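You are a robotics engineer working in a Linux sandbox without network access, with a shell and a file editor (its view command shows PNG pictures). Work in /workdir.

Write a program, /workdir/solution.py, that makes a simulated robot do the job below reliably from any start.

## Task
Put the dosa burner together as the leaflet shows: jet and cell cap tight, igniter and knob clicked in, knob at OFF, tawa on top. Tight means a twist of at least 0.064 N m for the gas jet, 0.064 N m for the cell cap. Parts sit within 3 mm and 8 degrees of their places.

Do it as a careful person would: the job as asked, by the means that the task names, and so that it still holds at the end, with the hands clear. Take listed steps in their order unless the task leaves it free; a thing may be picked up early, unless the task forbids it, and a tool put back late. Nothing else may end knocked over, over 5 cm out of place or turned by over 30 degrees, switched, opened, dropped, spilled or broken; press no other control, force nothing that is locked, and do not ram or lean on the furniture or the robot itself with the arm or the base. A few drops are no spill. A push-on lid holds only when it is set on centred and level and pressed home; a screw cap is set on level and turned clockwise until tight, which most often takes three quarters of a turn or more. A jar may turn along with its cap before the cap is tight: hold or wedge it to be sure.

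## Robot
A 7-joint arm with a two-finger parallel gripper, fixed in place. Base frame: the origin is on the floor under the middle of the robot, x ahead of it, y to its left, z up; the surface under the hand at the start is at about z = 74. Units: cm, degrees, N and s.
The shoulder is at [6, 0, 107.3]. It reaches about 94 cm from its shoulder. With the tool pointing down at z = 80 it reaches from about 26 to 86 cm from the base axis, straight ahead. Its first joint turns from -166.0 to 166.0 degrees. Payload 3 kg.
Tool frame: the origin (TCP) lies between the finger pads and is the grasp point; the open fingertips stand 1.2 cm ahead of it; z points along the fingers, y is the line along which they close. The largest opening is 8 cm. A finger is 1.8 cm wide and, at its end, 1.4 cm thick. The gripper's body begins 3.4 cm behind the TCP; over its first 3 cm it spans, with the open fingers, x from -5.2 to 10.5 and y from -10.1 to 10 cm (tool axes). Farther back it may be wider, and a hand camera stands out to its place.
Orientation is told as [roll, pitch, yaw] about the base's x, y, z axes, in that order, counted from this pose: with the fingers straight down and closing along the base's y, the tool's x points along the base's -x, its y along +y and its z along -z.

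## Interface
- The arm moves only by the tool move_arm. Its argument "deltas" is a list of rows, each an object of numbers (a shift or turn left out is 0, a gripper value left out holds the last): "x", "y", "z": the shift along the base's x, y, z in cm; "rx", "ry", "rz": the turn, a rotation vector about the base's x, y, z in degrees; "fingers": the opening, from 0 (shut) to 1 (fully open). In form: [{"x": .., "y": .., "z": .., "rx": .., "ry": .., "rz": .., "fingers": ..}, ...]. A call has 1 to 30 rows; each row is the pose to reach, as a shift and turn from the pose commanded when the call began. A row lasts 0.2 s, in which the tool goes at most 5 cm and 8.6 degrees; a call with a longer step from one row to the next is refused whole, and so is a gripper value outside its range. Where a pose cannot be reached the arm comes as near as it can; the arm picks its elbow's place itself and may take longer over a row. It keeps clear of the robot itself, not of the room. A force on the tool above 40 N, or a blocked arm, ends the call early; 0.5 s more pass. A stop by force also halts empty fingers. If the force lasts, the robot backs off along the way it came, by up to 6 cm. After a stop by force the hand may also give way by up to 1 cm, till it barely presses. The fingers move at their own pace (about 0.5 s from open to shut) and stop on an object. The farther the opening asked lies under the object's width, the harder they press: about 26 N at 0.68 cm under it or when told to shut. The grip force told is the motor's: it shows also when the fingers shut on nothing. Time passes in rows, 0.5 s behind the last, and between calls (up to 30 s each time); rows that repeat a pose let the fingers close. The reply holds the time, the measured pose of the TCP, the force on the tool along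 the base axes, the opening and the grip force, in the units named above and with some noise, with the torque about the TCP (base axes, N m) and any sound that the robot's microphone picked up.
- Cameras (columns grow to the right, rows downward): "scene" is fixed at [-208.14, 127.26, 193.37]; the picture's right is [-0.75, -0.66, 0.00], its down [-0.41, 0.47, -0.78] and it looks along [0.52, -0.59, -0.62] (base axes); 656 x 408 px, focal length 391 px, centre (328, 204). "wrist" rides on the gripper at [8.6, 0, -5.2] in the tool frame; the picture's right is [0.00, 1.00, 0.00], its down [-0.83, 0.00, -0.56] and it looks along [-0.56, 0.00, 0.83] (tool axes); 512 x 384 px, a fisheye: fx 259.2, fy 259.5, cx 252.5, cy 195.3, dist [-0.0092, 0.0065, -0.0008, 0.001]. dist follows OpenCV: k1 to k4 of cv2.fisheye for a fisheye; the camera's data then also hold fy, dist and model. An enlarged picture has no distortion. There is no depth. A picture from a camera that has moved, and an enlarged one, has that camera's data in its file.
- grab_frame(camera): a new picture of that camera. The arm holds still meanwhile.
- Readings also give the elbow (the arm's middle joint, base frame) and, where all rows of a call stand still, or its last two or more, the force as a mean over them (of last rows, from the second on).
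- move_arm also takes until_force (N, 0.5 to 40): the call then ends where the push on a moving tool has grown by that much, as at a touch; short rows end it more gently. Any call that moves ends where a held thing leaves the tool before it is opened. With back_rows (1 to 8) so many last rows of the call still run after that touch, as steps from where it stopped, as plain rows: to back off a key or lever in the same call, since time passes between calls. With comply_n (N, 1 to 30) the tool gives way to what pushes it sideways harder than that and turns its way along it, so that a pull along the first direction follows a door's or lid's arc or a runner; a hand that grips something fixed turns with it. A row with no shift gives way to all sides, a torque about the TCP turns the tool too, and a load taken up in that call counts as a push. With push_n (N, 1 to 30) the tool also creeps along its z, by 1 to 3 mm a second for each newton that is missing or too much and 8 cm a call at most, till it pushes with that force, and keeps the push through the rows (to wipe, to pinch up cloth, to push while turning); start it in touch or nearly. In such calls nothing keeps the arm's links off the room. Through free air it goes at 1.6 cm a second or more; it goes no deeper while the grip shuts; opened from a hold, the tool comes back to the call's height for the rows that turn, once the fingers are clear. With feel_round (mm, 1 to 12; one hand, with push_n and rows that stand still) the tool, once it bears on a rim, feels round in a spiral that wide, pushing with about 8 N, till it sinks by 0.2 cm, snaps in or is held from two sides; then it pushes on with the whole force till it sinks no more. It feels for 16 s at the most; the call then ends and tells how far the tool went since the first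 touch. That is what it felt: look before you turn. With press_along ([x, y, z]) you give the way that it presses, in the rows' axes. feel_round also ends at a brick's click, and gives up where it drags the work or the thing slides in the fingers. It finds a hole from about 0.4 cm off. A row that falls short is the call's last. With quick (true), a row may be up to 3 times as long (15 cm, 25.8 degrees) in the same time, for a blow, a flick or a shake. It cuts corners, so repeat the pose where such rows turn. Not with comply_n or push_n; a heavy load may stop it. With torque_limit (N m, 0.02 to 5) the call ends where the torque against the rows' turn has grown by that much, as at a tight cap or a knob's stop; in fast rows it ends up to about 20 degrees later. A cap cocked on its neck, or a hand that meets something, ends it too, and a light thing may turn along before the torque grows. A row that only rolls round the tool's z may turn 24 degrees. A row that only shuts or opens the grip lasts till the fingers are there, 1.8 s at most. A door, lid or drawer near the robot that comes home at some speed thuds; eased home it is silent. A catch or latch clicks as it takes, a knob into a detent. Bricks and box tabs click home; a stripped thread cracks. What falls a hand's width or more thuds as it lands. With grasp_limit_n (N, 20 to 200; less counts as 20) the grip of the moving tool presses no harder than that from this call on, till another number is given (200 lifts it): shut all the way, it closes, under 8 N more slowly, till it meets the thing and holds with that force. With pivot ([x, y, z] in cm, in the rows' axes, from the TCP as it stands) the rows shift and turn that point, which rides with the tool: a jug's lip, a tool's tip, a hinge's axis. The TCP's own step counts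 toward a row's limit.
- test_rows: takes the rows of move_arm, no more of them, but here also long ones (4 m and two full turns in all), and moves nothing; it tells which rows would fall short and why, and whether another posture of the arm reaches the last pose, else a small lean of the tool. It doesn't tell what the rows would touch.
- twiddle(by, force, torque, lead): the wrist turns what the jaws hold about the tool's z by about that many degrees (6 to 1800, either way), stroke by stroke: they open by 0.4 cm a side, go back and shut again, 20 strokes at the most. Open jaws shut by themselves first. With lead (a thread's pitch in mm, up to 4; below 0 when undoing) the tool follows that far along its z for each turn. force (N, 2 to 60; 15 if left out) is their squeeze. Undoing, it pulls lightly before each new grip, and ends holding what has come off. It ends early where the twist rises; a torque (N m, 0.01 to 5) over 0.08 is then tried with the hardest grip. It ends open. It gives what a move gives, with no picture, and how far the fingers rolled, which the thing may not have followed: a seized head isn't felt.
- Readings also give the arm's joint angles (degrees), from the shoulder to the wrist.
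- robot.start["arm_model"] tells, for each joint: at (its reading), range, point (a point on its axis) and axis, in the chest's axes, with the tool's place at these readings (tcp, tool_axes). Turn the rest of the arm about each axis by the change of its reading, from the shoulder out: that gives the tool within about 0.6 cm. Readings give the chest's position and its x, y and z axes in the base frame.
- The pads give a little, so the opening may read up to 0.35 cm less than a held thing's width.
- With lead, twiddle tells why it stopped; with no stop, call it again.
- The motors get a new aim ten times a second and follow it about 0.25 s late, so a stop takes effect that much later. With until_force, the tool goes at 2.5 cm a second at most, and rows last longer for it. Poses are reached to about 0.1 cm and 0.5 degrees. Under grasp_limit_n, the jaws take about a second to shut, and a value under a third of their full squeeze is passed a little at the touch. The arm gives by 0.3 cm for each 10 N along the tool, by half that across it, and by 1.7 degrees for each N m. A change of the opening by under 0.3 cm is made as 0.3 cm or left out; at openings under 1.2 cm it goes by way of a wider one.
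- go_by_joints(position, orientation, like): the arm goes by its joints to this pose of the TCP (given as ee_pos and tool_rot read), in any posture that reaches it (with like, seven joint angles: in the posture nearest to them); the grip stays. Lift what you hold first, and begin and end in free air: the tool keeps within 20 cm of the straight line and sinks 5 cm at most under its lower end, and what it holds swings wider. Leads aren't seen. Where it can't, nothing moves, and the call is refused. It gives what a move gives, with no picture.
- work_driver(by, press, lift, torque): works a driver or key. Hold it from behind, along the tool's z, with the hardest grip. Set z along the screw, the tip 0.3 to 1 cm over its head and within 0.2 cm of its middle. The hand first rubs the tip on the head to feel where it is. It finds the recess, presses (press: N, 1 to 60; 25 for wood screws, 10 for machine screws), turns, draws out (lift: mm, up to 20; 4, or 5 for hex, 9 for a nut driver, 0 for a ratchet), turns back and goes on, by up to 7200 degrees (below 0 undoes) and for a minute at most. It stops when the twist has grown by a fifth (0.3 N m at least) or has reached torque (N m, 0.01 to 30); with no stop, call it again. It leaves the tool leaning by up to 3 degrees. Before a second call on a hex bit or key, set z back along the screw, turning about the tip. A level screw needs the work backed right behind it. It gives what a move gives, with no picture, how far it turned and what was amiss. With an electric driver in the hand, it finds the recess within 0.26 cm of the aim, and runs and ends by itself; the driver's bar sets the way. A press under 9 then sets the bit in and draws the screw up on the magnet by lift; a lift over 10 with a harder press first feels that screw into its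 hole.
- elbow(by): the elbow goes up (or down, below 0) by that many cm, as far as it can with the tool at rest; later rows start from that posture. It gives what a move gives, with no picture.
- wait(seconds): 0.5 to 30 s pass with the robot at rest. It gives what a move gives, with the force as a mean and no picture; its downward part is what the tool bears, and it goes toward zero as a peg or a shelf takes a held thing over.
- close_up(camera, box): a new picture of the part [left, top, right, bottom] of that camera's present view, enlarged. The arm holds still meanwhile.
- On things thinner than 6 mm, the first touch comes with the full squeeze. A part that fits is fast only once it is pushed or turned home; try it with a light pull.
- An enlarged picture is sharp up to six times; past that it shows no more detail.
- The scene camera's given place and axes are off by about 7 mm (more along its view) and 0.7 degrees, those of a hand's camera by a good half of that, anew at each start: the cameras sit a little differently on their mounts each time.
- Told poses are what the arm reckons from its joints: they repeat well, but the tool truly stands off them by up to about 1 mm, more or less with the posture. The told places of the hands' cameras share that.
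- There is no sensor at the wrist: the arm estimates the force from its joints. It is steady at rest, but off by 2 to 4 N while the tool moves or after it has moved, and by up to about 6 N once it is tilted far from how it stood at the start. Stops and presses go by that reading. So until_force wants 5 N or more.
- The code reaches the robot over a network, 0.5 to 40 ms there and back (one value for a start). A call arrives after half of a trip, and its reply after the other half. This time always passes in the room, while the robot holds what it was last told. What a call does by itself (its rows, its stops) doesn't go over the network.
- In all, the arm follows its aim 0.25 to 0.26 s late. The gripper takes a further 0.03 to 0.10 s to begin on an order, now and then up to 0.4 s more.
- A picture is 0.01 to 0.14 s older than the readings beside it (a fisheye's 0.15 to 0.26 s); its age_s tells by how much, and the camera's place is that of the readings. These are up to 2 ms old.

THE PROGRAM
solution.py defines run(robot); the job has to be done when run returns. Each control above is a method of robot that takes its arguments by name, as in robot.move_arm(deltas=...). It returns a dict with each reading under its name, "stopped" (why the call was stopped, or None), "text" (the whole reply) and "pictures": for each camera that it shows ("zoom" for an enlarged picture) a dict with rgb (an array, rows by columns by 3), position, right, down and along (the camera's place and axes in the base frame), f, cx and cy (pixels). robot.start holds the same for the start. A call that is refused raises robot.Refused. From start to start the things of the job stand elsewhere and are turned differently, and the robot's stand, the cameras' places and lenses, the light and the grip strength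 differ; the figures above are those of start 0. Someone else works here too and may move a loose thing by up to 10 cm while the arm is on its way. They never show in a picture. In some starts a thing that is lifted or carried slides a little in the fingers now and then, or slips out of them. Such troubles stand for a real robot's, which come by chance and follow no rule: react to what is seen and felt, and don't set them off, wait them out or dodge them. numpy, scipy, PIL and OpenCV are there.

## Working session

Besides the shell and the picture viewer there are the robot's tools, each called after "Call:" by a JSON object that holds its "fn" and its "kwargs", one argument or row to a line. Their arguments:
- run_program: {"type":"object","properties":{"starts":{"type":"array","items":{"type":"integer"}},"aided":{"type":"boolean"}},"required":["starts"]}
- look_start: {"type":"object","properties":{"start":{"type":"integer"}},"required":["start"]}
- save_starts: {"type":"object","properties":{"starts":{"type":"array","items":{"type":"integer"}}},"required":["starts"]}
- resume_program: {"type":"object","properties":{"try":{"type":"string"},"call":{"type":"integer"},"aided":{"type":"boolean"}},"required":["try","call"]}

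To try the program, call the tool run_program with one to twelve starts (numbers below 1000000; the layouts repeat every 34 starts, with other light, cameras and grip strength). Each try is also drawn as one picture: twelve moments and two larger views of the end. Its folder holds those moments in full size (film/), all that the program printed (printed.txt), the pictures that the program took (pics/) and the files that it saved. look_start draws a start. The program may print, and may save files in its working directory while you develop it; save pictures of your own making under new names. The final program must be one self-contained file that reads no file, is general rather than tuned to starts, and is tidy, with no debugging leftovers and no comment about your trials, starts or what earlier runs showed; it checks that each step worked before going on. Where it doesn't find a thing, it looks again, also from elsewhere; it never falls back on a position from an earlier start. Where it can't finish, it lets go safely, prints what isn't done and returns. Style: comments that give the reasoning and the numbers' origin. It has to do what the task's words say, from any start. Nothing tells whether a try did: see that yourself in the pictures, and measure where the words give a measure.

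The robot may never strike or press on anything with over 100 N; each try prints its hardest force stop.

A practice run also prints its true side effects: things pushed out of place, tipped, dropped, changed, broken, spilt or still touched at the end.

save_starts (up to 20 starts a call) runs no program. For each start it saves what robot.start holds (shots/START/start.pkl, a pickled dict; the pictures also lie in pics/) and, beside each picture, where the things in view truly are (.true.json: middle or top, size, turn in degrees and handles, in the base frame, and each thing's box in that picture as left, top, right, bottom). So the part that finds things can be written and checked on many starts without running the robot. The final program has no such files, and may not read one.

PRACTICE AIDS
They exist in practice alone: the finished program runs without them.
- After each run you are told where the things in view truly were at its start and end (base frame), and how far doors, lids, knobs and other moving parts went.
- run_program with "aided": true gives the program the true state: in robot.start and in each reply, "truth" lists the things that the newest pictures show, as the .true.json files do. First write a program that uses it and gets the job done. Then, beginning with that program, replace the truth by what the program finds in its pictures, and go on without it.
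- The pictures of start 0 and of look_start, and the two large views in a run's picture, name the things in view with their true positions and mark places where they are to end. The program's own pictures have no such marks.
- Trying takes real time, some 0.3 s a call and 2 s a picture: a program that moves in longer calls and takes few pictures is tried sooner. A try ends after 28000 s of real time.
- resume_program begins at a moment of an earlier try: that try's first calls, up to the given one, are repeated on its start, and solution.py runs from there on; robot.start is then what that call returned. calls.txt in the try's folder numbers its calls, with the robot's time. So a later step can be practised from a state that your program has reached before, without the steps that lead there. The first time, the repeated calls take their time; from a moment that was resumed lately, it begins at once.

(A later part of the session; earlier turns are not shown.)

```bash
cd /workdir && sed -n 420,500p dev/src/70_work.py; cat dev/src/60_job.py
```

```text
            return self.tighten(name)
        self.release()
        self.bench.loose[name] = self.bench.seat(name, self.bench.loose[name].yaw)

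    def secure(self, name):
        """A part that lies on its board's brink rolls off at the first jolt, perhaps to where no finger
        reaches. It waits on the turning spot instead. True once it is safe."""
        pose, views = self.bench.locate(name)
        if not self.bench.on_the_brink(name, pose):
            return True
        self.carry(name, pose, views, due=False)
        return False

    def reopen(self):
        """A heavy part may have knocked what can be shifted or turned. Those steps count as open
        again, so that they get another look, once the tawa is out of the way."""
        bench = self.bench
        if "tawa" in bench.loose and len(near(skin("tawa", bench.loose["tawa"]), bench.body.p, 9.5)):
            return self.clear_away("tawa", None)
        for name in {"top", "knob", "stand"} & set(bench.fitted):
            bench.loose[name] = bench.body @ bench.fitted.pop(name)
        self.shaken = False

    def open_steps(self):
        return [name for name in SEATS if name not in self.bench.fitted]

    def attempt(self, name, step):
        """One go at step(name), after tidying up what the last one has left. True if it is done."""
        self.goes[name] += 1
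        try:
            if self.failed:
                self.recover()
            self.arm.untangle()
            if self.bench.doubtful:
                self.bench.find_body()
            self.failed = False
            return self.reopen() if self.shaken else step(name)
        except Trouble as trouble:
            print(f"{name}: {trouble}")
            self.failed = True
            self.goes[name] += 7 * isinstance(trouble, Missing)     # two whole searches are enough
            return False

    def assemble(self):
        """The leaflet's steps in their order. A part on its head takes five goes; sixteen leave room for mishaps."""
        self.bench.find_body()
        self.bench.survey()
        while self.goes["igniter"] < 4:
            if self.attempt("igniter", self.secure):
                break
        self.goes.clear()
        while self.open_steps() and self.goes[self.open_steps()[0]] < 16:
            self.attempt(self.open_steps()[0], self.advance)

    def leave(self):
        """Whatever has happened, the hand ends empty and well above the table."""
        try:
            if self.load:
                self.recover()
        except Trouble:
            if self.load:       # straight down onto whatever is there
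                self.arm.lower(self.arm.aim.p[2] - TABLE_Z, TOUCH, 2.5)
                self.release()
        self.arm.rise_to(108)


def run(robot):
    job = Job(robot)
    for stage in (job.assemble, job.leave):
        try:
            stage()
        except Trouble as trouble:
            print(trouble)
    print(f"not done: {', '.join(job.open_steps())}" if job.open_steps() else "the burner is assembled")


# ---------------------------------------------------------------- knowing where things are

class Bench:
    """What is known of the table, and the looks that keep it up to date."""

    def __init__(self, arm):
        self.arm = arm
        self.body = None
        self.doubtful = True    # the body has to be measured before it is relied on
        self.boards = []        # (pose, half size)
        self.holders = {}       # name of the part: pose of its holder
        self.loose = {}         # name: pose where the part was last seen or let go
        self.lost = {}          # name: spot near which it must be
        self.fitted = {}        # name: pose in the body's frame

    # -- what stands in the way of the hand or of the camera

    def seat(self, name, yaw=None):
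        pose = self.body @ level((*SEATS[name].xy, SEATS[name].home), SEATS[name].yaw)
        return pose if yaw is None else level(pose.p, yaw)

    def landmarks(self):
        return BODY + [Placed(solid, at) for name, at in self.fitted.items() for solid in SHAPES[name]]

    def neighbours(self, *but):
        return [(SHAPES[other], pose) for other, pose in self.loose.items() if other not in but] + \
               [(HOLDERS[other], pose) for other, pose in self.holders.items()]

    def things(self, name, spot):
        """All but the named part that may hide something near the spot."""
        return [(shape, pose) for shape, pose in self.neighbours(name) if np.linalg.norm((pose.p - spot)[:2]) < 24] + \
               [(CASE + (self.landmarks() if self.over_sheet(spot, 8) else []), self.body)]

    def obstacles(self, spot=None, *but):
        """Points on all but the named parts. Round a spot on the sheet its rim is left out, as the
        fingertips are meant to come close to the sheet there."""
        rim = self.body(SHEET_RIM)
        points = np.concatenate([pose(skin_of(shape)) for shape, pose in self.neighbours(*but)] +
                                [self.body(skin_of(self.landmarks()))])
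        if spot is None:
            return np.r_[points, rim]
        if spot[2] > SHEET_Z - 4 and self.over_sheet(spot):
            rim = rim[np.linalg.norm((rim - spot)[:, :2], axis=1) > 5]
        return near(np.r_[points, rim, self.body(LEAFLET)], spot, 24)

    def over_sheet(self, points, margin=0.0):
        return np.linalg.norm(off_sheet(self.body.inv()(points)), axis=-1) < CORNER + margin

    def ground(self, points, margin=0.0):
        """The height of the board or the table under these points."""
        on_board = [within(points, pose, np.negative(half), half, margin) for pose, half in self.boards]
        return np.where(np.any(on_board, axis=0), BOARD_Z, TABLE_Z)

    def sunk(self, tool, width):
        """How much higher the hand has to be to stay 1 mm above sheet, boards and table."""
        corners = tool(hand_corners(width))
        floor = np.where(self.over_sheet(corners, 0.2), SHEET_Z, self.ground(corners, 0.25))
        return max(0.0, float(np.max(floor + 0.1 - corners[:, 2])))

    def on_the_brink(self, name, pose):
        """Whether a part lies on its side within 1.5 cm of its board's edge."""
        spot = ground_under(name, pose)
        return abs(pose.tilt - 90) < 15 and abs(spot[2] - BOARD_Z) < 0.5 and self.ground(spot, -1.5) < BOARD_Z

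    def resting(self, name, pose):
        """The pose with what is known of resting things put in: a part that is nearly level is level,
        and it lies on the table, a board or the sheet if it is nearly there."""
        off = wrap(pose.tilt, 90)
        if abs(off) > 4:
            return pose
        pose = nudged(pose, np.r_[0, 0, 0, unit(np.cross(pose.R[:, 2], UP)) * off], middle_of(name))
        low = ground_under(name, pose)[2]
        in_holder = name in LONG and pose.tilt < 45
        return next((pose.raised(z - low) for z in (TABLE_Z, BOARD_Z, SHEET_Z) if abs(z - low) < 0.25 and not in_holder), pose)

    # -- getting about

    def travel(self, goal, width=None, load=None):
        """Up, across and down, no higher than it takes."""
        arm, start = self.arm, self.arm.aim
        points = self.obstacles(None, load and load.name)
        held = skin(load.name, load.pose) if load else np.zeros((1, 3))
        line = goal.p[:2] - start.p[:2]
        share = np.clip((points[:, :2] - start.p[:2]) @ line / (line @ line + 1e-9), 0, 1)
        aside = np.linalg.norm(points[:, :2] - start.p[:2] - share[:, None] * line, axis=1)
        top = points[aside < 3 + max(11, np.linalg.norm(held, axis=1).max()), 2].max(initial=BOARD_Z + 1.2)
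        outline = np.r_[held, hand_corners(FULL_WIDTH)]
        z = top + 1.5 - min((outline @ tool.R[2]).min() for tool in [start] + path(start, goal, 22))
        ways = [pose.raised(z - pose.p[2]) for pose in (start, goal) if pose.p[2] < z]
        if width and start.p[2] < z:
            arm.move(ways.pop(0))       # the fingers open only when they are clear
        arm.move(*ways, goal, width=width, speed=15.0 if load else 22.0)
        arm.rest()

    def viewpoint(self, name, targets, distance):
        """A tool pose from which the camera sees the targets from about this far, with few of them hidden."""
        spot = (targets.min(0) + targets.max(0)) / 2
        points, things = self.obstacles(spot), self.things(name, spot)
        best = np.inf, None
        for more, pitch, twist in product((0, 4, 8, 14), (0, 15, 30, -15), (0, 45, -45, 90, -90, 135, 180)):
            tool = aimed_at(spot, azimuth(spot) + twist, pitch, distance + more)
            cost = 2 * posture_cost(tool) + more / 10
            if cost < best[0] and all(reachable(side) and clearance(side, FULL_WIDTH, points) > 1.2 for side in stereo(tool, 3)):
                cost += 4 * covered(tool(CAMERA.p), targets, things).mean()
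                best = min(best, (cost, tool), key=lambda b: b[0])
        if best[1] is None:
            raise Trouble("the place is out of reach")
        return best[1]

    # -- the body

    def find_body(self):
        """Where it was last; else the hand looks round from high up, first ahead and then to both sides."""
        arm, first = self.arm, azimuth(self.arm.tool.p)
        arm.rise_to(100)
        if self.body and self.confirm_body(self.body):
            return
        confirm = self.confirm_body if self.body else self.calibrate
        for reach, aside in product((42, 56), (0, 35, -35, 70, -70)):
            heading = float(np.clip(first + aside, -150, 150))
            arm.move(tool_pose(SHOULDER + turn("z", heading) @ (reach, 0, 8), heading))
            arm.rest()
            for score, body in body_guesses(arm.picture(), self.landmarks())[:2]:
                if score > 0.35 and confirm(body):
                    return
        raise Trouble("the burner's body is not to be seen")

    def body_view(self, body, twist, pitch, distance, aside=0):
        """A close-up of boss, socket, tube and stem from one side, if the arm gets there."""
        tool = aimed_at(body((0, -6, 0)), body.yaw + 90 + twist, pitch, distance) @ Pose((0, aside, 0))
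        if not reachable(tool):
            return []
        self.arm.move(tool)
        self.arm.rest()
        return [self.arm.close_up(body(MARKS), 2.5)]

    def confirm_body(self, body):
        """Fits the body closely. The round burner would fit at any turn, so the fittings at the front decide."""
        shape = self.landmarks()
        views = self.body_view(body, 0, 0, 27)
        body = fitted_level(views, shape, body, 1.0)
        front = TUBE + STEM + [Placed(SHAPES[name][0], at) for name, at in self.fitted.items() if at.p[1] < 0]
        if not views or support(views[0], shape, body)[0] < 0.25 or support(views[0], front, body)[0] < 0.2:
            return False
        for name, pose in self.loose.items():       # what lies on it has gone along
            if pose.p[2] > SHEET_Z - 4 and self.over_sheet(pose.p):
                self.loose[name] = body @ self.body.inv() @ pose
        self.body, self.doubtful = body, False
        return True

    def calibrate(self, body):
        """Views from several sides give the camera's true place on its mount, since its errors turn
        with the hand and the body's do not. Only sidesteps tell a twisted camera from a turned body.
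        True if the views agree."""
        views = self.body_view(body, 0, -25, 31) + self.body_view(body, 0, 20, 24)
        for twist, aside in product((-70, 0, 70, 140), (-8, 8)):
            views += self.body_view(body, twist, 0, 24, aside)
        if len(views) < 5:
            return False

        def sights(x):
            for view in views:
                view.remount(x[3:])
            return [(view, BODY, level(body.p + (x[0], x[1], 0), body.yaw + x[2]), ()) for view in views]

        # First each view finds the body by itself, then all edges are fitted together.
        spread = np.array([1, 1, 2, 0.5, 0.5, 0.5, 0.5, 0.5, 0.9])      # the mount's, from the robot's description
        seen = [view.project(body_in(view, body)(MARKS)) for view in views]
        x = least_squares(lambda x: np.r_[x / spread, np.ravel([view.project(pose(MARKS)) - uv for
                                                                (view, _, pose, _), uv in zip(sights(x), seen)]) / 2],
                          np.zeros(9), loss="soft_l1").x
        x = x + adjust(lambda step: sights(x + step), spread, np.repeat((0.6, 0.4, 0.3, 0.2, 0.1, 0.06), 2))
        if np.median([support(*sight)[0] for sight in sights(x)]) < 0.35:
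            return False
        self.body, self.doubtful = sights(x)[0][2], False
        self.arm.mount, self.arm.tint = x[3:], np.median([tint_of(view, self.body) for view in views], axis=0)
        return True

    def follow_body(self, views, others):
        """Follows the body's creep under twisting and pressing, from what close-ups show of it.
        It becomes doubtful if it should show there and does not."""
        shape = self.landmarks()
        if support(views[0], shape, self.body, others)[1] > 60:
            x = adjust(lambda x: [(view, shape, self.body.moved((*x, 0)), others) for view in views],
                       (0.15, 0.15), (0.4, 0.3, 0.2, 0.1, 0.07, 0.05, 0.03))
            if support(views[0], shape, self.body.moved((*x, 0)), others)[0] > 0.2:
                self.body = self.body.moved((*x, 0))
            else:
                self.doubtful = True

    # -- looking for loose parts

    def vacant(self, name, points, piled=False):
        """Which points the part can be at: on the table round the body, short of the leaflet, and not in
        the place of another part. The stand is an open frame, and what has fallen may lie on a flat part."""
        ok = within(points, self.body, (-60, -32), (60, LEAFLET_Y - 2))
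        for other, pose in self.loose.items():
            if other != name and "stand" not in (name, other) and not (piled and (name in WIDE or other in WIDE)):
                ok &= np.linalg.norm((points - pose(middle_of(other)))[..., :2], axis=-1) > radius_of(other)
        return ok

    def spots(self, view, name, fallen=False):
        """(score, pose) of what looks like the part in a wide picture, best first."""
        grounds = (WOOD, CLOTH, IRON, ENAMEL) if fallen else (WOOD, CLOTH)
        found = []
        for contrast, spot in patches(view, name, BOARD_Z, grounds,
                                      lambda grid: self.vacant(name, grid, fallen) & ~self.over_sheet(grid, -1.5), 4):
            sight = spot - view.camera.p        # along which it lies lower, if it is beside the boards
            found.append((contrast, spot + sight * (self.ground(spot) - BOARD_Z) / sight[2]))
        if fallen:
            found += patches(view, name, SHEET_Z, (STEEL, ENAMEL), lambda grid: self.over_sheet(grid), 2)
        ways = flat_ways(name) if fallen else plain_ways(name)
        fits = [(contrast, identify([view], name, spot, 1.2, ways, self.things(name, spot))) for contrast, spot in found]
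        return sorted(((fit.merit * np.sqrt(contrast), fit.pose) for contrast, fit in fits), key=lambda f: -f[0])

    def overview(self, x, y, distance=36):
        """A wide picture of the table round a place in the body's frame; from 36 cm a whole board fits in."""
        spot = self.body((x, y, BOARD_Z - SHEET_Z))
        self.travel(self.viewpoint(None, spot + dots(2, 0.5), distance), FULL_WIDTH)
        return self.arm.picture()

    def survey(self):
        """Both boards. The surest finds take their places first, so that none passes for another part."""
        views = []
        for x, half in BOARDS:
            view = self.overview(x, -4)
            rough = rectangles(view, BOARD_Z, WOOD, half, self.body.yaw + np.arange(-16, 17, 2), 1)
            self.boards += [(fitted_level([view], [rectangle(*half)], pose, 1.0), half) for pose in rough]
            views.append(view)
        for least in (0.3, 0.075):
            found = [(score * (0.5 if name == "igniter" else 1), name, pose)      # any highlight is white
                     for name in SEATS if name not in self.loose
                     for view in views for score, pose in self.spots(view, name) if score > least]
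            for _, name, pose in sorted(found, key=lambda f: -f[0]):
                if name not in self.loose and self.vacant(name, pose(middle_of(name))):
                    self.loose[name] = pose
        for name in SEATS:      # all of them now, as each is in the way of its neighbours
            if name not in self.loose:
                self.search(name, self.body.p)

    def search(self, name, spot):
        """Wide pictures from ever other places, beginning at the spot, and a close look at what they show.
        Returns the close-ups, or None."""
        x, y, _ = self.body.inv()(spot)
        places = [(30, -5), (-30, -5), (0, -6), (15, -4), (-15, -4), (36, -16), (-36, -16), (24, 9), (-24, 9),
                  (45, 5), (-45, 5), (0, -22), (0, 14)]
        refuted = []
        for place in [(x, y, 26)] + sorted(places, key=lambda p: np.hypot(p[0] - x, p[1] - y)):
            try:
                guesses = [pose for score, pose in self.spots(self.overview(*place), name, True) if score > 0.05 and
                           all(np.linalg.norm(pose.p - other.p) > 1.5 for other in refuted)]
                for guess in guesses[:2]:
                    refuted.append(guess)
                    views = self.examine(name, guess, expected=False)
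                    if views:
                        return views
            except Trouble as trouble:
                print(f"looking for the {name}: {trouble}")
        return None

    def locate(self, name):
        """The part's pose and two close-ups of it."""
        views = name in self.loose and self.examine(name, self.loose[name])
        views = views or self.search(name, self.lost.get(name, self.body.p))
        if not views:
            raise Missing("it is nowhere to be seen")
        return self.loose[name], views

    def lose(self, name, spot):
        self.loose.pop(name, None)
        self.lost[name] = spot

    # -- looking closely

    def examine(self, name, guess, expected=True, again=True):
        """Close-ups of a guess from two places, which together tell the height. Returns them if it is there."""
        arm, self.loose[name] = self.arm, guess
        distance = max(17, 8 + 2 * radius_of(name))
        points = skin(name, guess)
        views = []
        for tool in stereo(self.viewpoint(name, points[::len(points) // 24], distance), 3):
            self.travel(tool, FULL_WIDTH)
            views.append(arm.close_up(points, 1.8))
        wide = arm.picture()
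        strength, count = support(wide, self.landmarks() + SHEET, self.body, self.neighbours())
        seated = np.linalg.norm(guess(middle_of(name)) - self.seat(name)(middle_of(name))) < 1.2
        if seated:
            self.follow_body(views, [(SHAPES[name], guess)])
        if again and (self.doubtful or count > 80 and strength < 0.15):
            self.find_body()
            return self.examine(name, self.loose[name], expected, again=False)
        self.review(wide, name)
        fit = self.fit_near(name, views, guess, seated)
        # Little may show of a part that has just been put in its seat, so less proof will do there.
        if fit.merit < STILL_THERE if seated and expected else \
                fit.merit < FOUND or self.shows_through(views[0], name, fit.pose):
            self.lose(name, guess.p)
            return None
        self.loose[name] = fit.pose
        self.note_holder(name, wide)
        return views

    def fit_near(self, name, views, guess, seated):
        """The guess itself, the ways of lying flat, and if none is convincing, the ways of leaning on something."""
        others, spot = self.things(name, guess.p), ground_under(name, guess)
        guesses = [guess] + [self.seat(name, guess.yaw).raised(h) for h in (0, 0.3, 0.6, 0.9) if seated]
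        fits = [judged(views, name, refined(views, name, pose, (0.2, 0.2, 0.3, 2, 2, 3), 0.3, others), others)
                for pose in guesses]
        fits.append(identify(views, name, spot, 1.2, flat_ways(name), others))
        if likeliest_of(fits).merit < (FOUND if seated else SURE):
            fits += [identify(views, name, spot + UP * up, 1.5, leaning_ways(name), others) for up in (0, 1.2)]
        return likeliest_of(fits)

    def shows_through(self, view, name, pose):
        """Whether the burner's edges that the part would hide are plainly there. Then it is the burner
        itself that looks like the part, as the pan's collar looks like the cup."""
        (whole, n), (rest, m) = (support(view, self.landmarks(), self.body, front)
                                 for front in ((), [(SHAPES[name], pose)]))
        return n - m > 12 and (whole * n - rest * m) / (n - m) > 0.45

    def review(self, view, but):
        """Checks the other parts that a wide picture shows, and follows those that have been moved."""
        for name in sorted(set(self.loose) - {but}, key=radius_of, reverse=True):
            pose = self.loose[name]
            others, middle = self.things(name, pose.p), pose(middle_of(name))[None]
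            if np.linalg.norm((middle - view.camera.p)[0, :2]) > 22 or not view.shows(middle, 12)[0] \
                    or covered(view.camera.p, middle, others)[0]:
                continue
            old = judged([view], name, refined([view], name, pose, (0.3, 0.3, 0.1, 0, 0, 3), 0.4, others), others).merit
            for score, new in self.spots(view, name)[:1] if old < FOUND else []:
                if score > 0.15 and np.linalg.norm(new.p - pose.p) < 14 and judged([view], name, new, others).merit > old + 0.1:
                    self.loose[name] = new

    def note_holder(self, name, view):
        """A long part stands in its holder or has fallen near it; the fingers must miss the holder."""
        pose = self.loose[name]
        if name in HOLDERS and name not in self.holders and abs(ground_under(name, pose)[2] - BOARD_Z) < 0.6:
            spot = Pose((*pose(middle_of(name))[:2], BOARD_Z))
            if pose.tilt > 45:
                spot = best_shift(view, HOLDERS[name], spot, 6.5, 0.1)[1]
                if support(view, HOLDERS[name], spot, [(SHAPES[name], pose)])[0] < 0.3:
                    return
            self.holders[name] = spot
```

Call:
{"fn": "run_program", "kwargs": {
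  "starts": [77,84,85,91,72,75,80,81,82,86,88,89],
  "aided": true
}}

```text
start 77: the program ran to its end; ended at 613 s after 387 calls; force stops 0; side effects: none; picture: runs/036_start77/film.png
truly, at the start (base frame, cm): steel burner body middle [50.0, 47.3, 78.7], turned -46.0 degrees; drip pan middle [18.5, 65.6, 75.7], turned -45.0 degrees; burner cup middle [39.5, 63.6, 76.3], turned -174.0 degrees; flame ring middle [32.1, 56.6, 75.8], turned -45.0 degrees; burner top middle [27.9, 48.4, 75.7], turned 120.0 degrees; round pan stand middle [32.7, 78.6, 78.0], turned -45.0 degrees; igniter cell middle [72.8, 17.5, 77.5], turned -47.0 degrees; black iron tawa middle [71.4, 29.2, 77.4], turned -137.0 degrees; gas knob middle [66.8, 12.8, 76.2], turned -47.0 degrees; cell cap middle [56.1, 25.8, 75.9], turned -47.0 degrees
truly, at the end (base frame, cm): steel burner body middle [50.1, 47.4, 78.7], turned -46.0 degrees; drip pan middle [51.1, 48.4, 81.9], turned -45.0 degrees; burner cup middle [39.5, 63.6, 76.3], turned -174.0 degrees; flame ring middle [32.1, 56.6, 75.8], turned -45.0 degrees; round pan stand middle [32.7, 78.6, 78.0], turned -45.0 degrees; black iron tawa middle [71.4, 29.2, 77.4], turned -137.0 degrees; spark igniter middle [58.1, 56.9, 74.6], turned 128.0 degrees; dosa burner leaflet middle [96.3, 52.3, 87.3], turned -43.0 degrees; parts board middle [71.0, 28.8, 75.1], turned -47.0 degrees
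igniter: a finger met something on its way down
igniter: the fingers shut to 0.0 cm, not 3.3
igniter: the hand cannot get at it
igniter: the hand cannot get at it
igniter: the hand cannot get at it
igniter: the hand cannot get at it
igniter: the hand cannot get at it
igniter: the hand cannot get at it
igniter: the hand cannot get at it
igniter: the hand cannot get at it
igniter: the hand cannot get at it
igniter: the hand cannot get at it
igniter: the hand cannot get at it
igniter: the hand cannot get at it
igniter: the hand cannot get at it
igniter: the hand cannot get at it
igniter: the hand cannot get at it
igniter: the hand cannot get at it
not done: igniter, cup, ring, top, cell, cap, knob, stand, tawa

start 84: the program ran to its end; ended at 848 s after 531 calls; force stops 0; side effects: none; picture: runs/036_start84/film.png
truly, at the start (base frame, cm): steel burner body middle [60.4, 44.5, 78.7], turned -44.0 degrees; drip pan middle [23.2, 62.6, 75.7], turned 25.0 degrees; burner cup middle [48.8, 59.1, 76.3], turned -45.0 degrees; flame ring middle [42.7, 53.0, 75.8], turned -45.0 degrees; burner top middle [34.6, 48.3, 75.7], turned 117.0 degrees; round pan stand middle [43.3, 75.1, 78.0], turned -45.0 degrees; igniter cell middle [84.1, 11.4, 77.5], turned -44.0 degrees; black iron tawa middle [82.3, 23.2, 77.4], turned -134.0 degrees; gas jet middle [43.6, 61.0, 75.7], turned -45.0 degrees; gas knob middle [78.4, 6.6, 76.2], turned -44.0 degrees; cell cap middle [67.1, 19.1, 75.9], turned -44.0 degrees
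truly, at the end (base frame, cm): steel burner body middle [60.4, 44.5, 78.7], turned -44.0 degrees; drip pan middle [61.4, 45.5, 81.9], turned -45.0 degrees; round pan stand middle [61.4, 45.6, 84.2], turned -134.0 degrees; black iron tawa middle [62.2, 38.9, 89.6], turned -83.0 degrees; gas knob middle [57.9, 31.7, 82.7], turned -45.0 degrees; cell cap middle [47.6, 41.7, 82.1], turned 22.0 degrees
the burner is assembled

start 85: the program ran to its end; ended at 829 s after 530 calls; force stops 0; side effects: none; picture: runs/036_start85/film.png
truly, at the start (base frame, cm): steel burner body middle [58.4, 41.1, 78.7], turned -47.0 degrees; drip pan middle [21.3, 57.4, 75.7], turned -58.0 degrees; burner cup middle [45.7, 55.9, 76.3], turned -43.0 degrees; flame ring middle [39.8, 49.6, 75.8], turned -43.0 degrees; burner top middle [32.1, 40.9, 75.7], turned 105.0 degrees; round pan stand middle [39.5, 71.6, 78.0], turned -43.0 degrees; igniter cell middle [81.0, 8.2, 77.5], turned -48.0 degrees; black iron tawa middle [80.0, 20.0, 77.4], turned -138.0 degrees; gas jet middle [34.7, 52.8, 75.7], turned 111.0 degrees; spark igniter middle [56.0, 62.7, 75.6], turned 118.0 degrees; gas knob middle [74.9, 3.8, 76.2], turned -48.0 degrees; cell cap middle [64.5, 17.0, 75.9], turned -48.0 degrees
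truly, at the end (base frame, cm): steel burner body middle [58.3, 41.1, 78.7], turned -47.0 degrees; drip pan middle [59.3, 42.1, 81.9], turned -46.0 degrees; black iron tawa middle [59.9, 35.5, 89.6], turned -86.0 degrees; gas knob middle [55.4, 28.4, 82.7], turned -47.0 degrees; cell cap middle [45.5, 38.9, 82.1], turned 11.0 degrees
the burner is assembled

start 91: the program ran to its end; ended at 886 s after 529 calls; force stops 0; side effects: none; picture: runs/036_start91/film.png
truly, at the start (base frame, cm): steel burner body middle [57.6, 34.4, 78.7], turned -45.0 degrees; drip pan middle [23.0, 53.4, 75.7], turned -122.0 degrees; burner cup middle [44.5, 48.6, 76.3], turned -50.0 degrees; flame ring middle [37.9, 43.0, 75.8], turned -50.0 degrees; burner top middle [27.6, 38.1, 75.7], turned -50.0 degrees; round pan stand middle [40.3, 65.0, 78.0], turned -50.0 degrees; igniter cell middle [78.7, 4.4, 77.5], turned -45.0 degrees; black iron tawa middle [77.0, 16.1, 77.4], turned -135.0 degrees; gas jet middle [39.5, 50.9, 75.7], turned -50.0 degrees; spark igniter middle [54.8, 53.6, 75.6], turned 26.0 degrees; gas knob middle [72.9, -0.4, 76.2], turned -45.0 degrees; cell cap middle [61.7, 12.1, 75.9], turned -45.0 degrees; parts board middle [36.5, 55.2, 75.1], turned -50.0 degrees
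truly, at the end (base frame, cm): steel burner body middle [57.6, 34.4, 78.7], turned -45.0 degrees; black iron tawa middle [59.2, 28.9, 89.6], turned -84.0 degrees; gas knob middle [55.0, 21.6, 82.7], turned -46.0 degrees; cell cap middle [44.8, 31.8, 82.1], turned -95.0 degrees
jet: it is no longer where it was
the burner is assembled

start 72: the program ran to its end; ended at 865 s after 513 calls; force stops 0; side effects: none; picture: runs/036_start72/film.png
truly, at the start (base frame, cm): steel burner body middle [37.4, 42.6, 78.7], turned -48.0 degrees; drip pan middle [5.9, 62.8, 75.7], turned -44.0 degrees; burner cup middle [25.6, 60.3, 76.3], turned -44.0 degrees; flame ring middle [19.7, 54.1, 75.8], turned -44.0 degrees; burner top middle [12.1, 50.9, 75.7], turned -107.0 degrees; round pan stand middle [19.7, 76.1, 78.0], turned -44.0 degrees; igniter cell middle [63.7, 12.2, 77.5], turned -49.0 degrees; black iron tawa middle [62.9, 24.0, 77.4], turned -139.0 degrees; gas jet middle [20.4, 62.1, 75.7], turned -44.0 degrees; spark igniter middle [29.2, 68.5, 75.6], turned -109.0 degrees; gas knob middle [57.5, 7.9, 76.2], turned -49.0 degrees; cell cap middle [47.3, 21.2, 75.9], turned -49.0 degrees; parts board middle [17.0, 66.0, 75.1], turned -44.0 degrees
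truly, at the end (base frame, cm): steel burner body middle [37.4, 42.5, 78.7], turned -48.0 degrees; black iron tawa middle [38.8, 36.9, 89.6], turned -86.0 degrees; gas knob middle [34.2, 29.9, 82.7], turned -48.0 degrees; cell cap middle [24.5, 40.5, 82.1], turned -72.0 degrees
the burner is assembled

start 75: the program ran to its end; ended at 910 s after 543 calls; force stops 0; side effects: none; picture: runs/036_start75/film.png
truly, at the start (base frame, cm): steel burner body middle [48.5, 36.9, 78.7], turned -45.0 degrees; drip pan middle [13.0, 57.6, 75.7], turned 111.0 degrees; burner cup middle [37.5, 55.4, 76.3], turned -43.0 degrees; flame ring middle [31.6, 49.1, 75.8], turned -43.0 degrees; round pan stand middle [31.5, 71.2, 78.0], turned -43.0 degrees; igniter cell middle [75.0, 9.4, 77.5], turned -39.0 degrees; black iron tawa middle [72.2, 20.9, 77.4], turned -129.0 degrees; gas knob middle [69.7, 4.1, 76.2], turned -39.0 degrees; cell cap middle [57.3, 15.5, 75.9], turned -39.0 degrees; parts board middle [71.8, 20.5, 75.1], turned -39.0 degrees
truly, at the end (base frame, cm): steel burner body middle [48.5, 36.8, 78.7], turned -44.0 degrees; drip pan middle [49.5, 37.7, 81.9], turned -42.0 degrees; round pan stand middle [49.6, 37.7, 84.2], turned -135.0 degrees; black iron tawa middle [50.2, 31.2, 89.6], turned -83.0 degrees; gas knob middle [46.0, 23.9, 82.7], turned -45.0 degrees; cell cap middle [35.8, 34.0, 82.1], turned -88.0 degrees
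cup: the arm stopped on its way: stopped in row 3: the held thing left the tool; the commanded pose is now the measured one
the burner is assembled

start 80: the program ran to its end; ended at 867 s after 540 calls; force stops 0; side effects: none; picture: runs/036_start80/film.png
truly, at the start (base frame, cm): steel burner body middle [54.0, 31.8, 78.7], turned -45.0 degrees; drip pan middle [20.6, 48.2, 75.7], turned -43.0 degrees; burner cup middle [40.3, 45.8, 76.3], turned -43.0 degrees; flame ring middle [34.4, 39.5, 75.8], turned -43.0 degrees; burner top middle [26.2, 34.0, 75.7], turned 161.0 degrees; round pan stand middle [36.3, 63.1, 78.0], turned 50.0 degrees; igniter cell middle [79.3, -0.9, 77.5], turned -40.0 degrees; black iron tawa middle [76.6, 10.6, 77.4], turned -130.0 degrees; gas jet middle [30.4, 44.0, 75.7], turned -143.0 degrees; spark igniter middle [46.5, 55.4, 75.6], turned 60.0 degrees; gas knob middle [73.9, -6.2, 76.2], turned -40.0 degrees; cell cap middle [61.7, 5.5, 75.9], turned -40.0 degrees; parts board middle [31.7, 51.5, 75.1], turned -43.0 degrees
truly, at the end (base frame, cm): steel burner body middle [54.0, 31.8, 78.7], turned -44.0 degrees; drip pan middle [55.0, 32.8, 81.9], turned -45.0 degrees; round pan stand middle [55.2, 32.9, 84.2], turned -45.0 degrees; black iron tawa middle [55.8, 26.3, 89.6], turned -84.0 degrees; gas knob middle [51.5, 19.0, 82.7], turned -45.0 degrees; cell cap middle [41.2, 29.0, 82.1], turned 20.0 degrees
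the burner is assembled

start 81: the program ran to its end; ended at 900 s after 573 calls; force stops 0; side effects: none; picture: runs/036_start81/film.png
truly, at the start (base frame, cm): steel burner body middle [55.9, 39.6, 78.7], turned -47.0 degrees; drip pan middle [20.4, 55.4, 75.7], turned -43.0 degrees; burner cup middle [40.2, 53.1, 76.3], turned -43.0 degrees; flame ring middle [34.3, 46.8, 75.8], turned -43.0 degrees; burner top middle [28.9, 37.9, 75.7], turned 74.0 degrees; round pan stand middle [34.7, 67.6, 78.0], turned 142.0 degrees; igniter cell middle [77.4, 5.2, 77.5], turned -51.0 degrees; black iron tawa middle [77.0, 17.1, 77.4], turned -141.0 degrees; gas jet middle [29.3, 50.4, 75.7], turned 139.0 degrees; spark igniter middle [49.2, 58.5, 75.6], turned 79.0 degrees; gas knob middle [71.1, 1.1, 76.2], turned -51.0 degrees; cell cap middle [61.4, 14.8, 75.9], turned -51.0 degrees
truly, at the end (base frame, cm): steel burner body middle [55.9, 39.6, 78.7], turned -47.0 degrees; drip pan middle [57.0, 40.6, 81.9], turned -47.0 degrees; round pan stand middle [57.1, 40.5, 84.2], turned 43.0 degrees; black iron tawa middle [57.4, 34.0, 89.6], turned -86.0 degrees; gas knob middle [52.8, 26.9, 82.7], turned -48.0 degrees; cell cap middle [43.0, 37.5, 82.1], turned 21.0 degrees
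cap: it sits too askew in the fingers to be screwed on
the burner is assembled

start 82: the program ran to its end; ended at 781 s after 776 calls; force stops 0; side effects: ds jet on the floor; picture: runs/036_start82/film.png
truly, at the start (base frame, cm): steel burner body middle [50.9, 41.7, 78.7], turned -46.0 degrees; drip pan middle [14.8, 60.2, 75.7], turned -5.0 degrees; burner cup middle [38.1, 56.4, 76.3], turned -48.0 degrees; flame ring middle [31.7, 50.7, 75.8], turned -48.0 degrees; burner top middle [25.9, 45.2, 75.7], turned -48.0 degrees; round pan stand middle [30.8, 75.4, 78.0], turned -140.0 degrees; igniter cell middle [71.8, 8.6, 77.5], turned -48.0 degrees; black iron tawa middle [70.8, 20.4, 77.4], turned -138.0 degrees; gas jet middle [33.8, 62.8, 75.7], turned -49.0 degrees; spark igniter middle [41.4, 64.0, 75.6], turned -20.0 degrees; gas knob middle [65.8, 4.1, 76.2], turned -48.0 degrees; cell cap middle [55.3, 17.3, 75.9], turned -48.0 degrees; parts board middle [30.0, 62.9, 75.1], turned -48.0 degrees
truly, at the end (base frame, cm): steel burner body middle [50.9, 41.7, 78.7], turned -46.0 degrees; drip pan middle [14.8, 60.2, 75.7], turned -5.0 degrees; burner cup middle [38.1, 56.4, 76.3], turned -48.0 degrees; flame ring middle [25.2, 52.6, 75.8], turned 95.0 degrees; burner top middle [25.9, 45.2, 75.7], turned -48.0 degrees; round pan stand middle [30.8, 75.4, 78.0], turned -140.0 degrees; igniter cell middle [71.8, 8.6, 77.5], turned -48.0 degrees; black iron tawa middle [70.8, 20.4, 77.4], turned -138.0 degrees; spark igniter middle [41.5, 64.2, 75.6], turned 68.0 degrees; gas knob middle [65.8, 4.1, 76.2], turned -48.0 degrees; cell cap middle [55.3, 17.3, 75.9], turned -48.0 degrees; parts board middle [30.0, 62.9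, 75.1], turned -48.0 degrees
jet: it does not get tight
jet: the fingers shut to 0.0 cm, not 1.5
jet: the fingers shut to 0.0 cm, not 1.5
jet: a finger met something on its way down
jet: the fingers shut to 0.0 cm, not 1.5
jet: the fingers shut to 0.0 cm, not 1.5
jet: the fingers shut to 0.0 cm, not 1.5
jet: it is no longer where it was
jet: the fingers shut to 0.0 cm, not 1.5
jet: the fingers shut to 0.0 cm, not 1.5
jet: it is no longer where it was
jet: the fingers shut to 0.0 cm, not 1.5
not done: jet, pan, igniter, cup, ring, top, cell, cap, knob, stand, tawa

start 86: the program ran to its end; ended at 880 s after 539 calls; force stops 0; side effects: none; picture: runs/036_start86/film.png
truly, at the start (base frame, cm): steel burner body middle [56.0, 37.5, 78.7], turned -43.0 degrees; drip pan middle [24.7, 61.8, 75.7], turned -55.0 degrees; burner cup middle [43.6, 55.5, 76.3], turned -55.0 degrees; flame ring middle [36.6, 50.6, 75.8], turned -55.0 degrees; burner top middle [30.2, 45.7, 75.7], turned -55.0 degrees; round pan stand middle [40.9, 72.2, 78.0], turned -55.0 degrees; black iron tawa middle [78.2, 20.4, 77.4], turned -137.0 degrees; gas jet middle [38.8, 58.3, 75.7], turned -55.0 degrees; spark igniter middle [52.7, 58.5, 75.6], turned 118.0 degrees; gas knob middle [73.4, 4.1, 76.2], turned -47.0 degrees; cell cap middle [62.8, 17.2, 75.9], turned -47.0 degrees; parts board middle [36.2, 62.8, 75.1], turned -55.0 degrees
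truly, at the end (base frame, cm): steel burner body middle [55.9, 37.4, 78.7], turned -43.0 degrees; drip pan middle [56.9, 38.4, 81.9], turned -42.0 degrees; round pan stand middle [56.9, 38.4, 84.2], turned -133.0 degrees; black iron tawa middle [57.8, 31.8, 89.6], turned -82.0 degrees; gas knob middle [53.9, 24.5, 82.7], turned -44.0 degrees; cell cap middle [43.2, 34.2, 82.1], turned 145.0 degrees
top: it is no longer where it was
the burner is assembled

start 88: the program ran to its end; ended at 916 s after 551 calls; force stops 0; side effects: none; picture: runs/036_start88/film.png
truly, at the start (base frame, cm): steel burner body middle [53.1, 36.1, 78.7], turned -45.0 degrees; drip pan middle [17.5, 57.4, 75.7], turned 23.0 degrees; burner cup middle [41.7, 52.0, 76.3], turned -45.0 degrees; flame ring middle [35.6, 46.0, 75.8], turned -45.0 degrees; burner top middle [32.1, 38.6, 75.7], turned 92.0 degrees; round pan stand middle [36.2, 68.0, 78.0], turned -45.0 degrees; igniter cell middle [75.7, 5.1, 77.5], turned -51.0 degrees; black iron tawa middle [75.3, 17.0, 77.4], turned -141.0 degrees; gas jet middle [33.1, 53.3, 75.7], turned 54.0 degrees; spark igniter middle [46.5, 60.6, 75.6], turned 157.0 degrees; gas knob middle [69.4, 1.0, 76.2], turned -51.0 degrees; cell cap middle [59.7, 14.7, 75.9], turned -51.0 degrees
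truly, at the end (base frame, cm): steel burner body middle [53.1, 36.0, 78.7], turned -45.0 degrees; drip pan middle [54.0, 37.0, 81.9], turned -45.0 degrees; round pan stand middle [54.0, 37.0, 84.2], turned -135.0 degrees; black iron tawa middle [54.8, 30.4, 89.6], turned -84.0 degrees; gas knob middle [50.5, 23.2, 82.7], turned -45.0 degrees; cell cap middle [40.3, 33.4, 82.1], turned -91.0 degrees
ring: the arm stopped on its way: stopped in row 6: the held thing left the tool; the commanded pose is now the measured one
the burner is assembled

start 89: the program ran to its end; ended at 933 s after 602 calls; force stops 0; side effects: none; picture: runs/036_start89/film.png
truly, at the start (base frame, cm): steel burner body middle [52.5, 33.9, 78.7], turned -46.0 degrees; drip pan middle [21.9, 55.3, 75.7], turned -49.0 degrees; burner cup middle [41.3, 51.0, 76.3], turned -49.0 degrees; flame ring middle [33.2, 46.3, 75.8], turned -91.0 degrees; burner top middle [26.8, 39.3, 75.7], turned -93.0 degrees; round pan stand middle [36.9, 67.3, 78.0], turned -49.0 degrees; igniter cell middle [77.8, 5.5, 77.5], turned -47.0 degrees; black iron tawa middle [76.5, 17.2, 77.4], turned -137.0 degrees; gas jet middle [36.3, 53.2, 75.7], turned -49.0 degrees; spark igniter middle [49.2, 61.7, 75.6], turned 37.0 degrees; gas knob middle [71.9, 0.8, 76.2], turned -47.0 degrees; cell cap middle [61.1, 13.7, 75.9], turned -47.0 degrees
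truly, at the end (base frame, cm): steel burner body middle [52.5, 33.8, 78.7], turned -46.0 degrees; drip pan middle [53.6, 34.8, 81.9], turned -46.0 degrees; round pan stand middle [53.6, 34.7, 84.2], turned -136.0 degrees; black iron tawa middle [54.2, 28.4, 89.6], turned -85.0 degrees; gas knob middle [49.8, 21.1, 82.7], turned -47.0 degrees; cell cap middle [39.7, 31.4, 82.1], turned -103.0 degrees
the burner is assembled
```

```bash
cd /workdir && cut -c1-230 runs/036_start77/trace.txt | head -70; ls runs/036_start77 | head -60 | tr '\n' ' '
```

```text
34 body True (array([51.07, 48.38, 81.25]), -45.6) [-0.28 -0.21 -0.14  0.09  0.02  0.15] [ 0.02 -0.03]
41 survey cap[ 20. -12.] ring[-19.  -8.] jet[-25.  -6.] knob[ 37. -14.] top[-16. -17.] cup[-19.   2.] cell[37. -6.] pan[-35. -11.] tawa[28.  8.] igniter[-15.  12.] stand[-34.   8.] MISSING set() boards [28.05  0.65] -1.4 [-29.21  
      43 go_by_joints [20.5, -35.5, 43.7, 134.9, 24.8, 73.8, -21.4] -> [70.6, -24.5, 1.7, 136.1, 0.7, 68.3, -0.4]
51 exam igniter [-15.14  10.82  -5.45] tilt 96.2 yaw -89.9 m 0.44 w 5.0 T [-15.1  12.3  -6.2] 90 -90 twist 2 cpu 5 
      holder igniter [-19.43   9.99  -6.25]
      grasp 1.1 (105, 180) askew [ -6.   1. -13.] twist 180 lean 12 open 2.9 cost 0.9 room -0.03 sunk 0.31 SPOT cpu 1
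56 look2 igniter [-0.15 -0.06 -0.11] m 0.71
58   lower True tips -4.92 twist 177 lean 18
58 !!!! igniter: a finger met something on its way down
69 exam igniter [-15.24  10.73  -5.75] tilt 88.6 yaw -92.5 m 0.67 w 7.5 T [-15.1  12.3  -6.2] 90 -90 twist 2 cpu 1 
      grasp 3.4 (-5, 0) askew [5. 0. 0.] twist 74 lean 7 open 4.7 cost 1.3 room -0.02 sunk 0.36 SPOT cpu 1
75 look2 igniter [ 0.02  0.01 -0.05] m 0.48
82 !!!! igniter: the fingers shut to 0.0 cm, not 3.3
92 exam igniter [-12.64  11.32  -5.76] tilt 90.7 yaw -44.6 m 0.05 w 0.3 T [-1.2 11.  -7.5] 90 174 twist 2 cpu 5 
92 LOST igniter [-15.23  10.68  -5.67]
95 spots igniter 0.14[-17.7   5.3  -5.7]90 0.13[14.6 14.9 -5.7]90 0.12[-0.1 -0.4 -0. ]0 0.07[-20.8   1.4  -6.3]0  cpu 1
103 exam igniter [-18.96   2.96  -4.04] tilt 128.1 yaw -31.3 m 0.17 w 1.1 T [-1.2 11.  -7.5] 90 174 twist 133 cpu 5 
103 LOST igniter [-17.7    5.3   -5.67]
112 exam igniter [13.2  14.1  -4.04] tilt 98.3 yaw 176.8 m 0.06 w 0.4 T [-1.2 11.  -7.5] 90 174 twist 2 cpu 3 
112 LOST igniter [14.65 14.86 -5.68]
116 spots igniter 0.14[ 9.6 10.6  0.5]90 0.13[-39.  -25.6  -6.7]90 0.12[-22.9   2.2  -5.7]90 0.11[-13.    5.1   0.6]90  cpu 1
123 exam igniter [ 8.33 10.72  1.98] tilt 126.3 yaw 91.2 m 0.16 w 1.1  twist 3 cpu 3 
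123 LOST igniter [ 9.56 10.56  0.55]
130 exam igniter [-39.28 -25.01  -7.  ] tilt 1.0 yaw 45.6 m 0.10 w 0.8  twist 3 cpu 2 
130 LOST igniter [-39.01 -25.61  -6.67]
134 spots igniter 0.20[11.2 25.2 -6.6]90 0.16[ -8.8 -24.2  -6.7]90 0.16[-14.3 -23.5  -6.7]90 0.11[8.4 8.1 0. ]0  cpu 1
142 exam igniter [ 9.98 23.34 -6.05] tilt 40.1 yaw -83.8 m 0.33 w 2.8 T [-1.2 11.  -7.5] 90 174 twist 2 cpu 3 
150 exam jet [-24.67  -6.4   -6.31] tilt 0.3 yaw 45.7 m 0.42 w 4.6 T [-24.6  -6.5  -6.2] 0 171 twist 2 cpu 5 
      grasp 1.5 (0, 0) askew [0. 0. 0.] twist 56 lean 0 open 2.9 cost 0.0 room 1.45 sunk 0.00 seat cpu 0
153 look2 jet [-0.01 -0.03 -0.01] m 0.28
163 inhand jet  [0.02 0.02 0.02] [-0.    0.68 -0.01] m 0.40 w 1.47
167   lower True [-0.01 -0.05  1.83] tilt 0.2 yaw -29.7 twist 2 lean 1
      168 twiddle 360.0 84.48 None 
      169 twiddle 360.0 84.36 None 
      170 twiddle 314.0 84.28 the twist at the wrist rose to the torque asked for 
178 exam jet [-0.    0.03  1.48] tilt 1.0 yaw -0.0 m 0.50 w 5.3 T [ 0.  -0.1  1.5] 0 103 twist 2 cpu 1 SEATED
178 ===== jet True t=351
185 exam pan [-35.1  -11.11  -6.25] tilt 0.3 yaw 0.5 m 0.51 w 9.3 T [-35.1 -11.3  -6.2] 0 1 twist 3 cpu 1 
      grasp 5.7 (0, 0) askew [0. 0. 0.] twist -30 lean 0 open 7.1 cost 0.0 room 3.00 sunk 0.00 seat cpu 0
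188 look2 pan [-0.   -0.04  0.03] m 0.41
199 inhand pan  [-0.05  0.03  0.04] [-0.01  0.16 -0.47] m 0.20 w 5.6
203   lower True [0.03 0.02 0.69] tilt 0.3 yaw -0.1 twist 1 lean 0
      204 move_arm {'push_n': 9, 'feel_round': 2, 'press_along': [0, 0, -1]} [51.19, 48.08, 83.53] [-3.7, 0.7, 5.8]  
216 exam pan [ 0.25 -0.18  0.61] tilt 5.1 yaw -8.1 m 0.41 w 7.5 T [ 0.3 -0.4 -0.2] 5 -7 twist 4 cpu 21 SEATED
      grasp 5.7 (0, 0) askew [0. 0. 0.] twist -5 lean 5 open 7.1 cost 0.0 room 1.09 sunk 0.00 seat cpu 0
219 look2 pan [ 0.01 -0.01  0.03] m 0.38
229 inhand pan  [ 0.   -0.04  0.06] [-0.13  1.13  0.77] m 0.21 w 5.64
233   lower True [-0.   -0.03 -0.07] tilt 0.2 yaw -0.1 twist 3 lean 1
244 exam pan [-0.01  0.01 -0.03] tilt 0.1 yaw -1.7 m 0.34 w 6.0 T [-0.  -0.1 -0. ] 0 1 twist 3 cpu 2 SEATED
244 ===== pan True t=462
251 exam igniter [ 9.88 23.37 -6.  ] tilt 37.1 yaw -84.1 m 0.37 w 3.1 T [-1.2 10.9 -7.5] 90 174 twist 2 cpu 3 
251 !!!! igniter: the hand cannot get at it
260 exam igniter [ 9.94 23.3  -5.93] tilt 36.0 yaw -84.2 m 0.38 w 3.2 T [-1.2 10.9 -7.5] 90 174 twist 2 cpu 3 
260 !!!! igniter: the hand cannot get at it
269 exam igniter [ 8.56 23.24 -4.03] tilt 95.0 yaw -171.5 m 0.36 w 3.1 T [-1.2 10.9 -7.5] 90 174 twist 2 cpu 3 
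269 !!!! igniter: the hand cannot get at it
278 exam igniter [ 8.6  23.16 -4.01] tilt 94.1 yaw -172.4 m 0.35 w 3.0 T [-1.2 10.9 -7.5] 90 174 twist 2 cpu 3 
278 !!!! igniter: the hand cannot get at it
287 exam igniter [ 8.6  23.24 -4.07] tilt 93.6 yaw -172.4 m 0.36 w 3.0  twist 2 cpu 3 
287 !!!! igniter: the hand cannot get at it
296 exam igniter [ 8.59 23.22 -4.09] tilt 93.6 yaw -172.3 m 0.35 w 2.9  twist 2 cpu 2 
296 !!!! igniter: the hand cannot get at it
305 exam igniter [ 8.58 23.19 -4.07] tilt 93.6 yaw -172.2 m 0.35 w 2.9  twist 2 cpu 3 
305 !!!! igniter: the hand cannot get at it
314 exam igniter [ 8.58 23.2  -4.07] tilt 93.5 yaw -172.5 m 0.36 w 3.0  twist 2 cpu 3 
314 !!!! igniter: the hand cannot get at it
323 exam igniter [ 8.59 23.26 -4.07] tilt 93.4 yaw -172.5 m 0.34 w 2.8  twist 2 cpu 3 
323 !!!! igniter: the hand cannot get at it
332 exam igniter [ 8.56 23.19 -4.05] tilt 93.5 yaw -172.6 m 0.35 w 2.9  twist 2 cpu 3 
332 !!!! igniter: the hand cannot get at it
calls.txt d038_over_all.jpg d038_over_all.pkl d041_over_all.jpg d041_over_all.pkl d051_exam_igniter.jpg d051_exam_igniter.pkl d056_look2_igniter.jpg d056_look2_igniter.pkl d069_exam_igniter.jpg d069_exam_igniter.pkl d075_look2_igniter.jpg d075_look2_igniter.pkl d092_exam_igniter.jpg d092_exam_igniter.pkl d095_over_all.jpg d095_over_all.pkl d103_exam_igniter.jpg d103_exam_igniter.pkl d112_exam_igniter.jpg d112_exam_igniter.pkl d116_over_all.jpg d116_over_all.pkl d123_exam_igniter.jpg d123_exam_igniter.pkl d130_exam_igniter.jpg d130_exam_igniter.pkl d134_over_all.jpg d134_over_all.pkl d142_exam_igniter.jpg d142_exam_igniter.pkl d150_exam_jet.jpg d150_exam_jet.pkl d153_look2_jet.jpg d153_look2_jet.pkl d163_in_jet.jpg d163_in_jet.pkl d178_exam_jet.jpg d178_exam_jet.pkl d185_exam_pan.jpg d185_exam_pan.pkl d188_look2_pan.jpg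 d188_look2_pan.pkl d199_in_pan.jpg d199_in_pan.pkl d216_exam_pan.jpg d216_exam_pan.pkl d219_look2_pan.jpg d219_look2_pan.pkl d229_in_pan.jpg d229_in_pan.pkl d244_exam_pan.jpg d244_exam_pan.pkl d251_exam_igniter.jpg d251_exam_igniter.pkl d260_exam_igniter.jpg d260_exam_igniter.pkl d269_exam_igniter.jpg d269_exam_igniter.pkl d278_exam_igniter.jpg 
```

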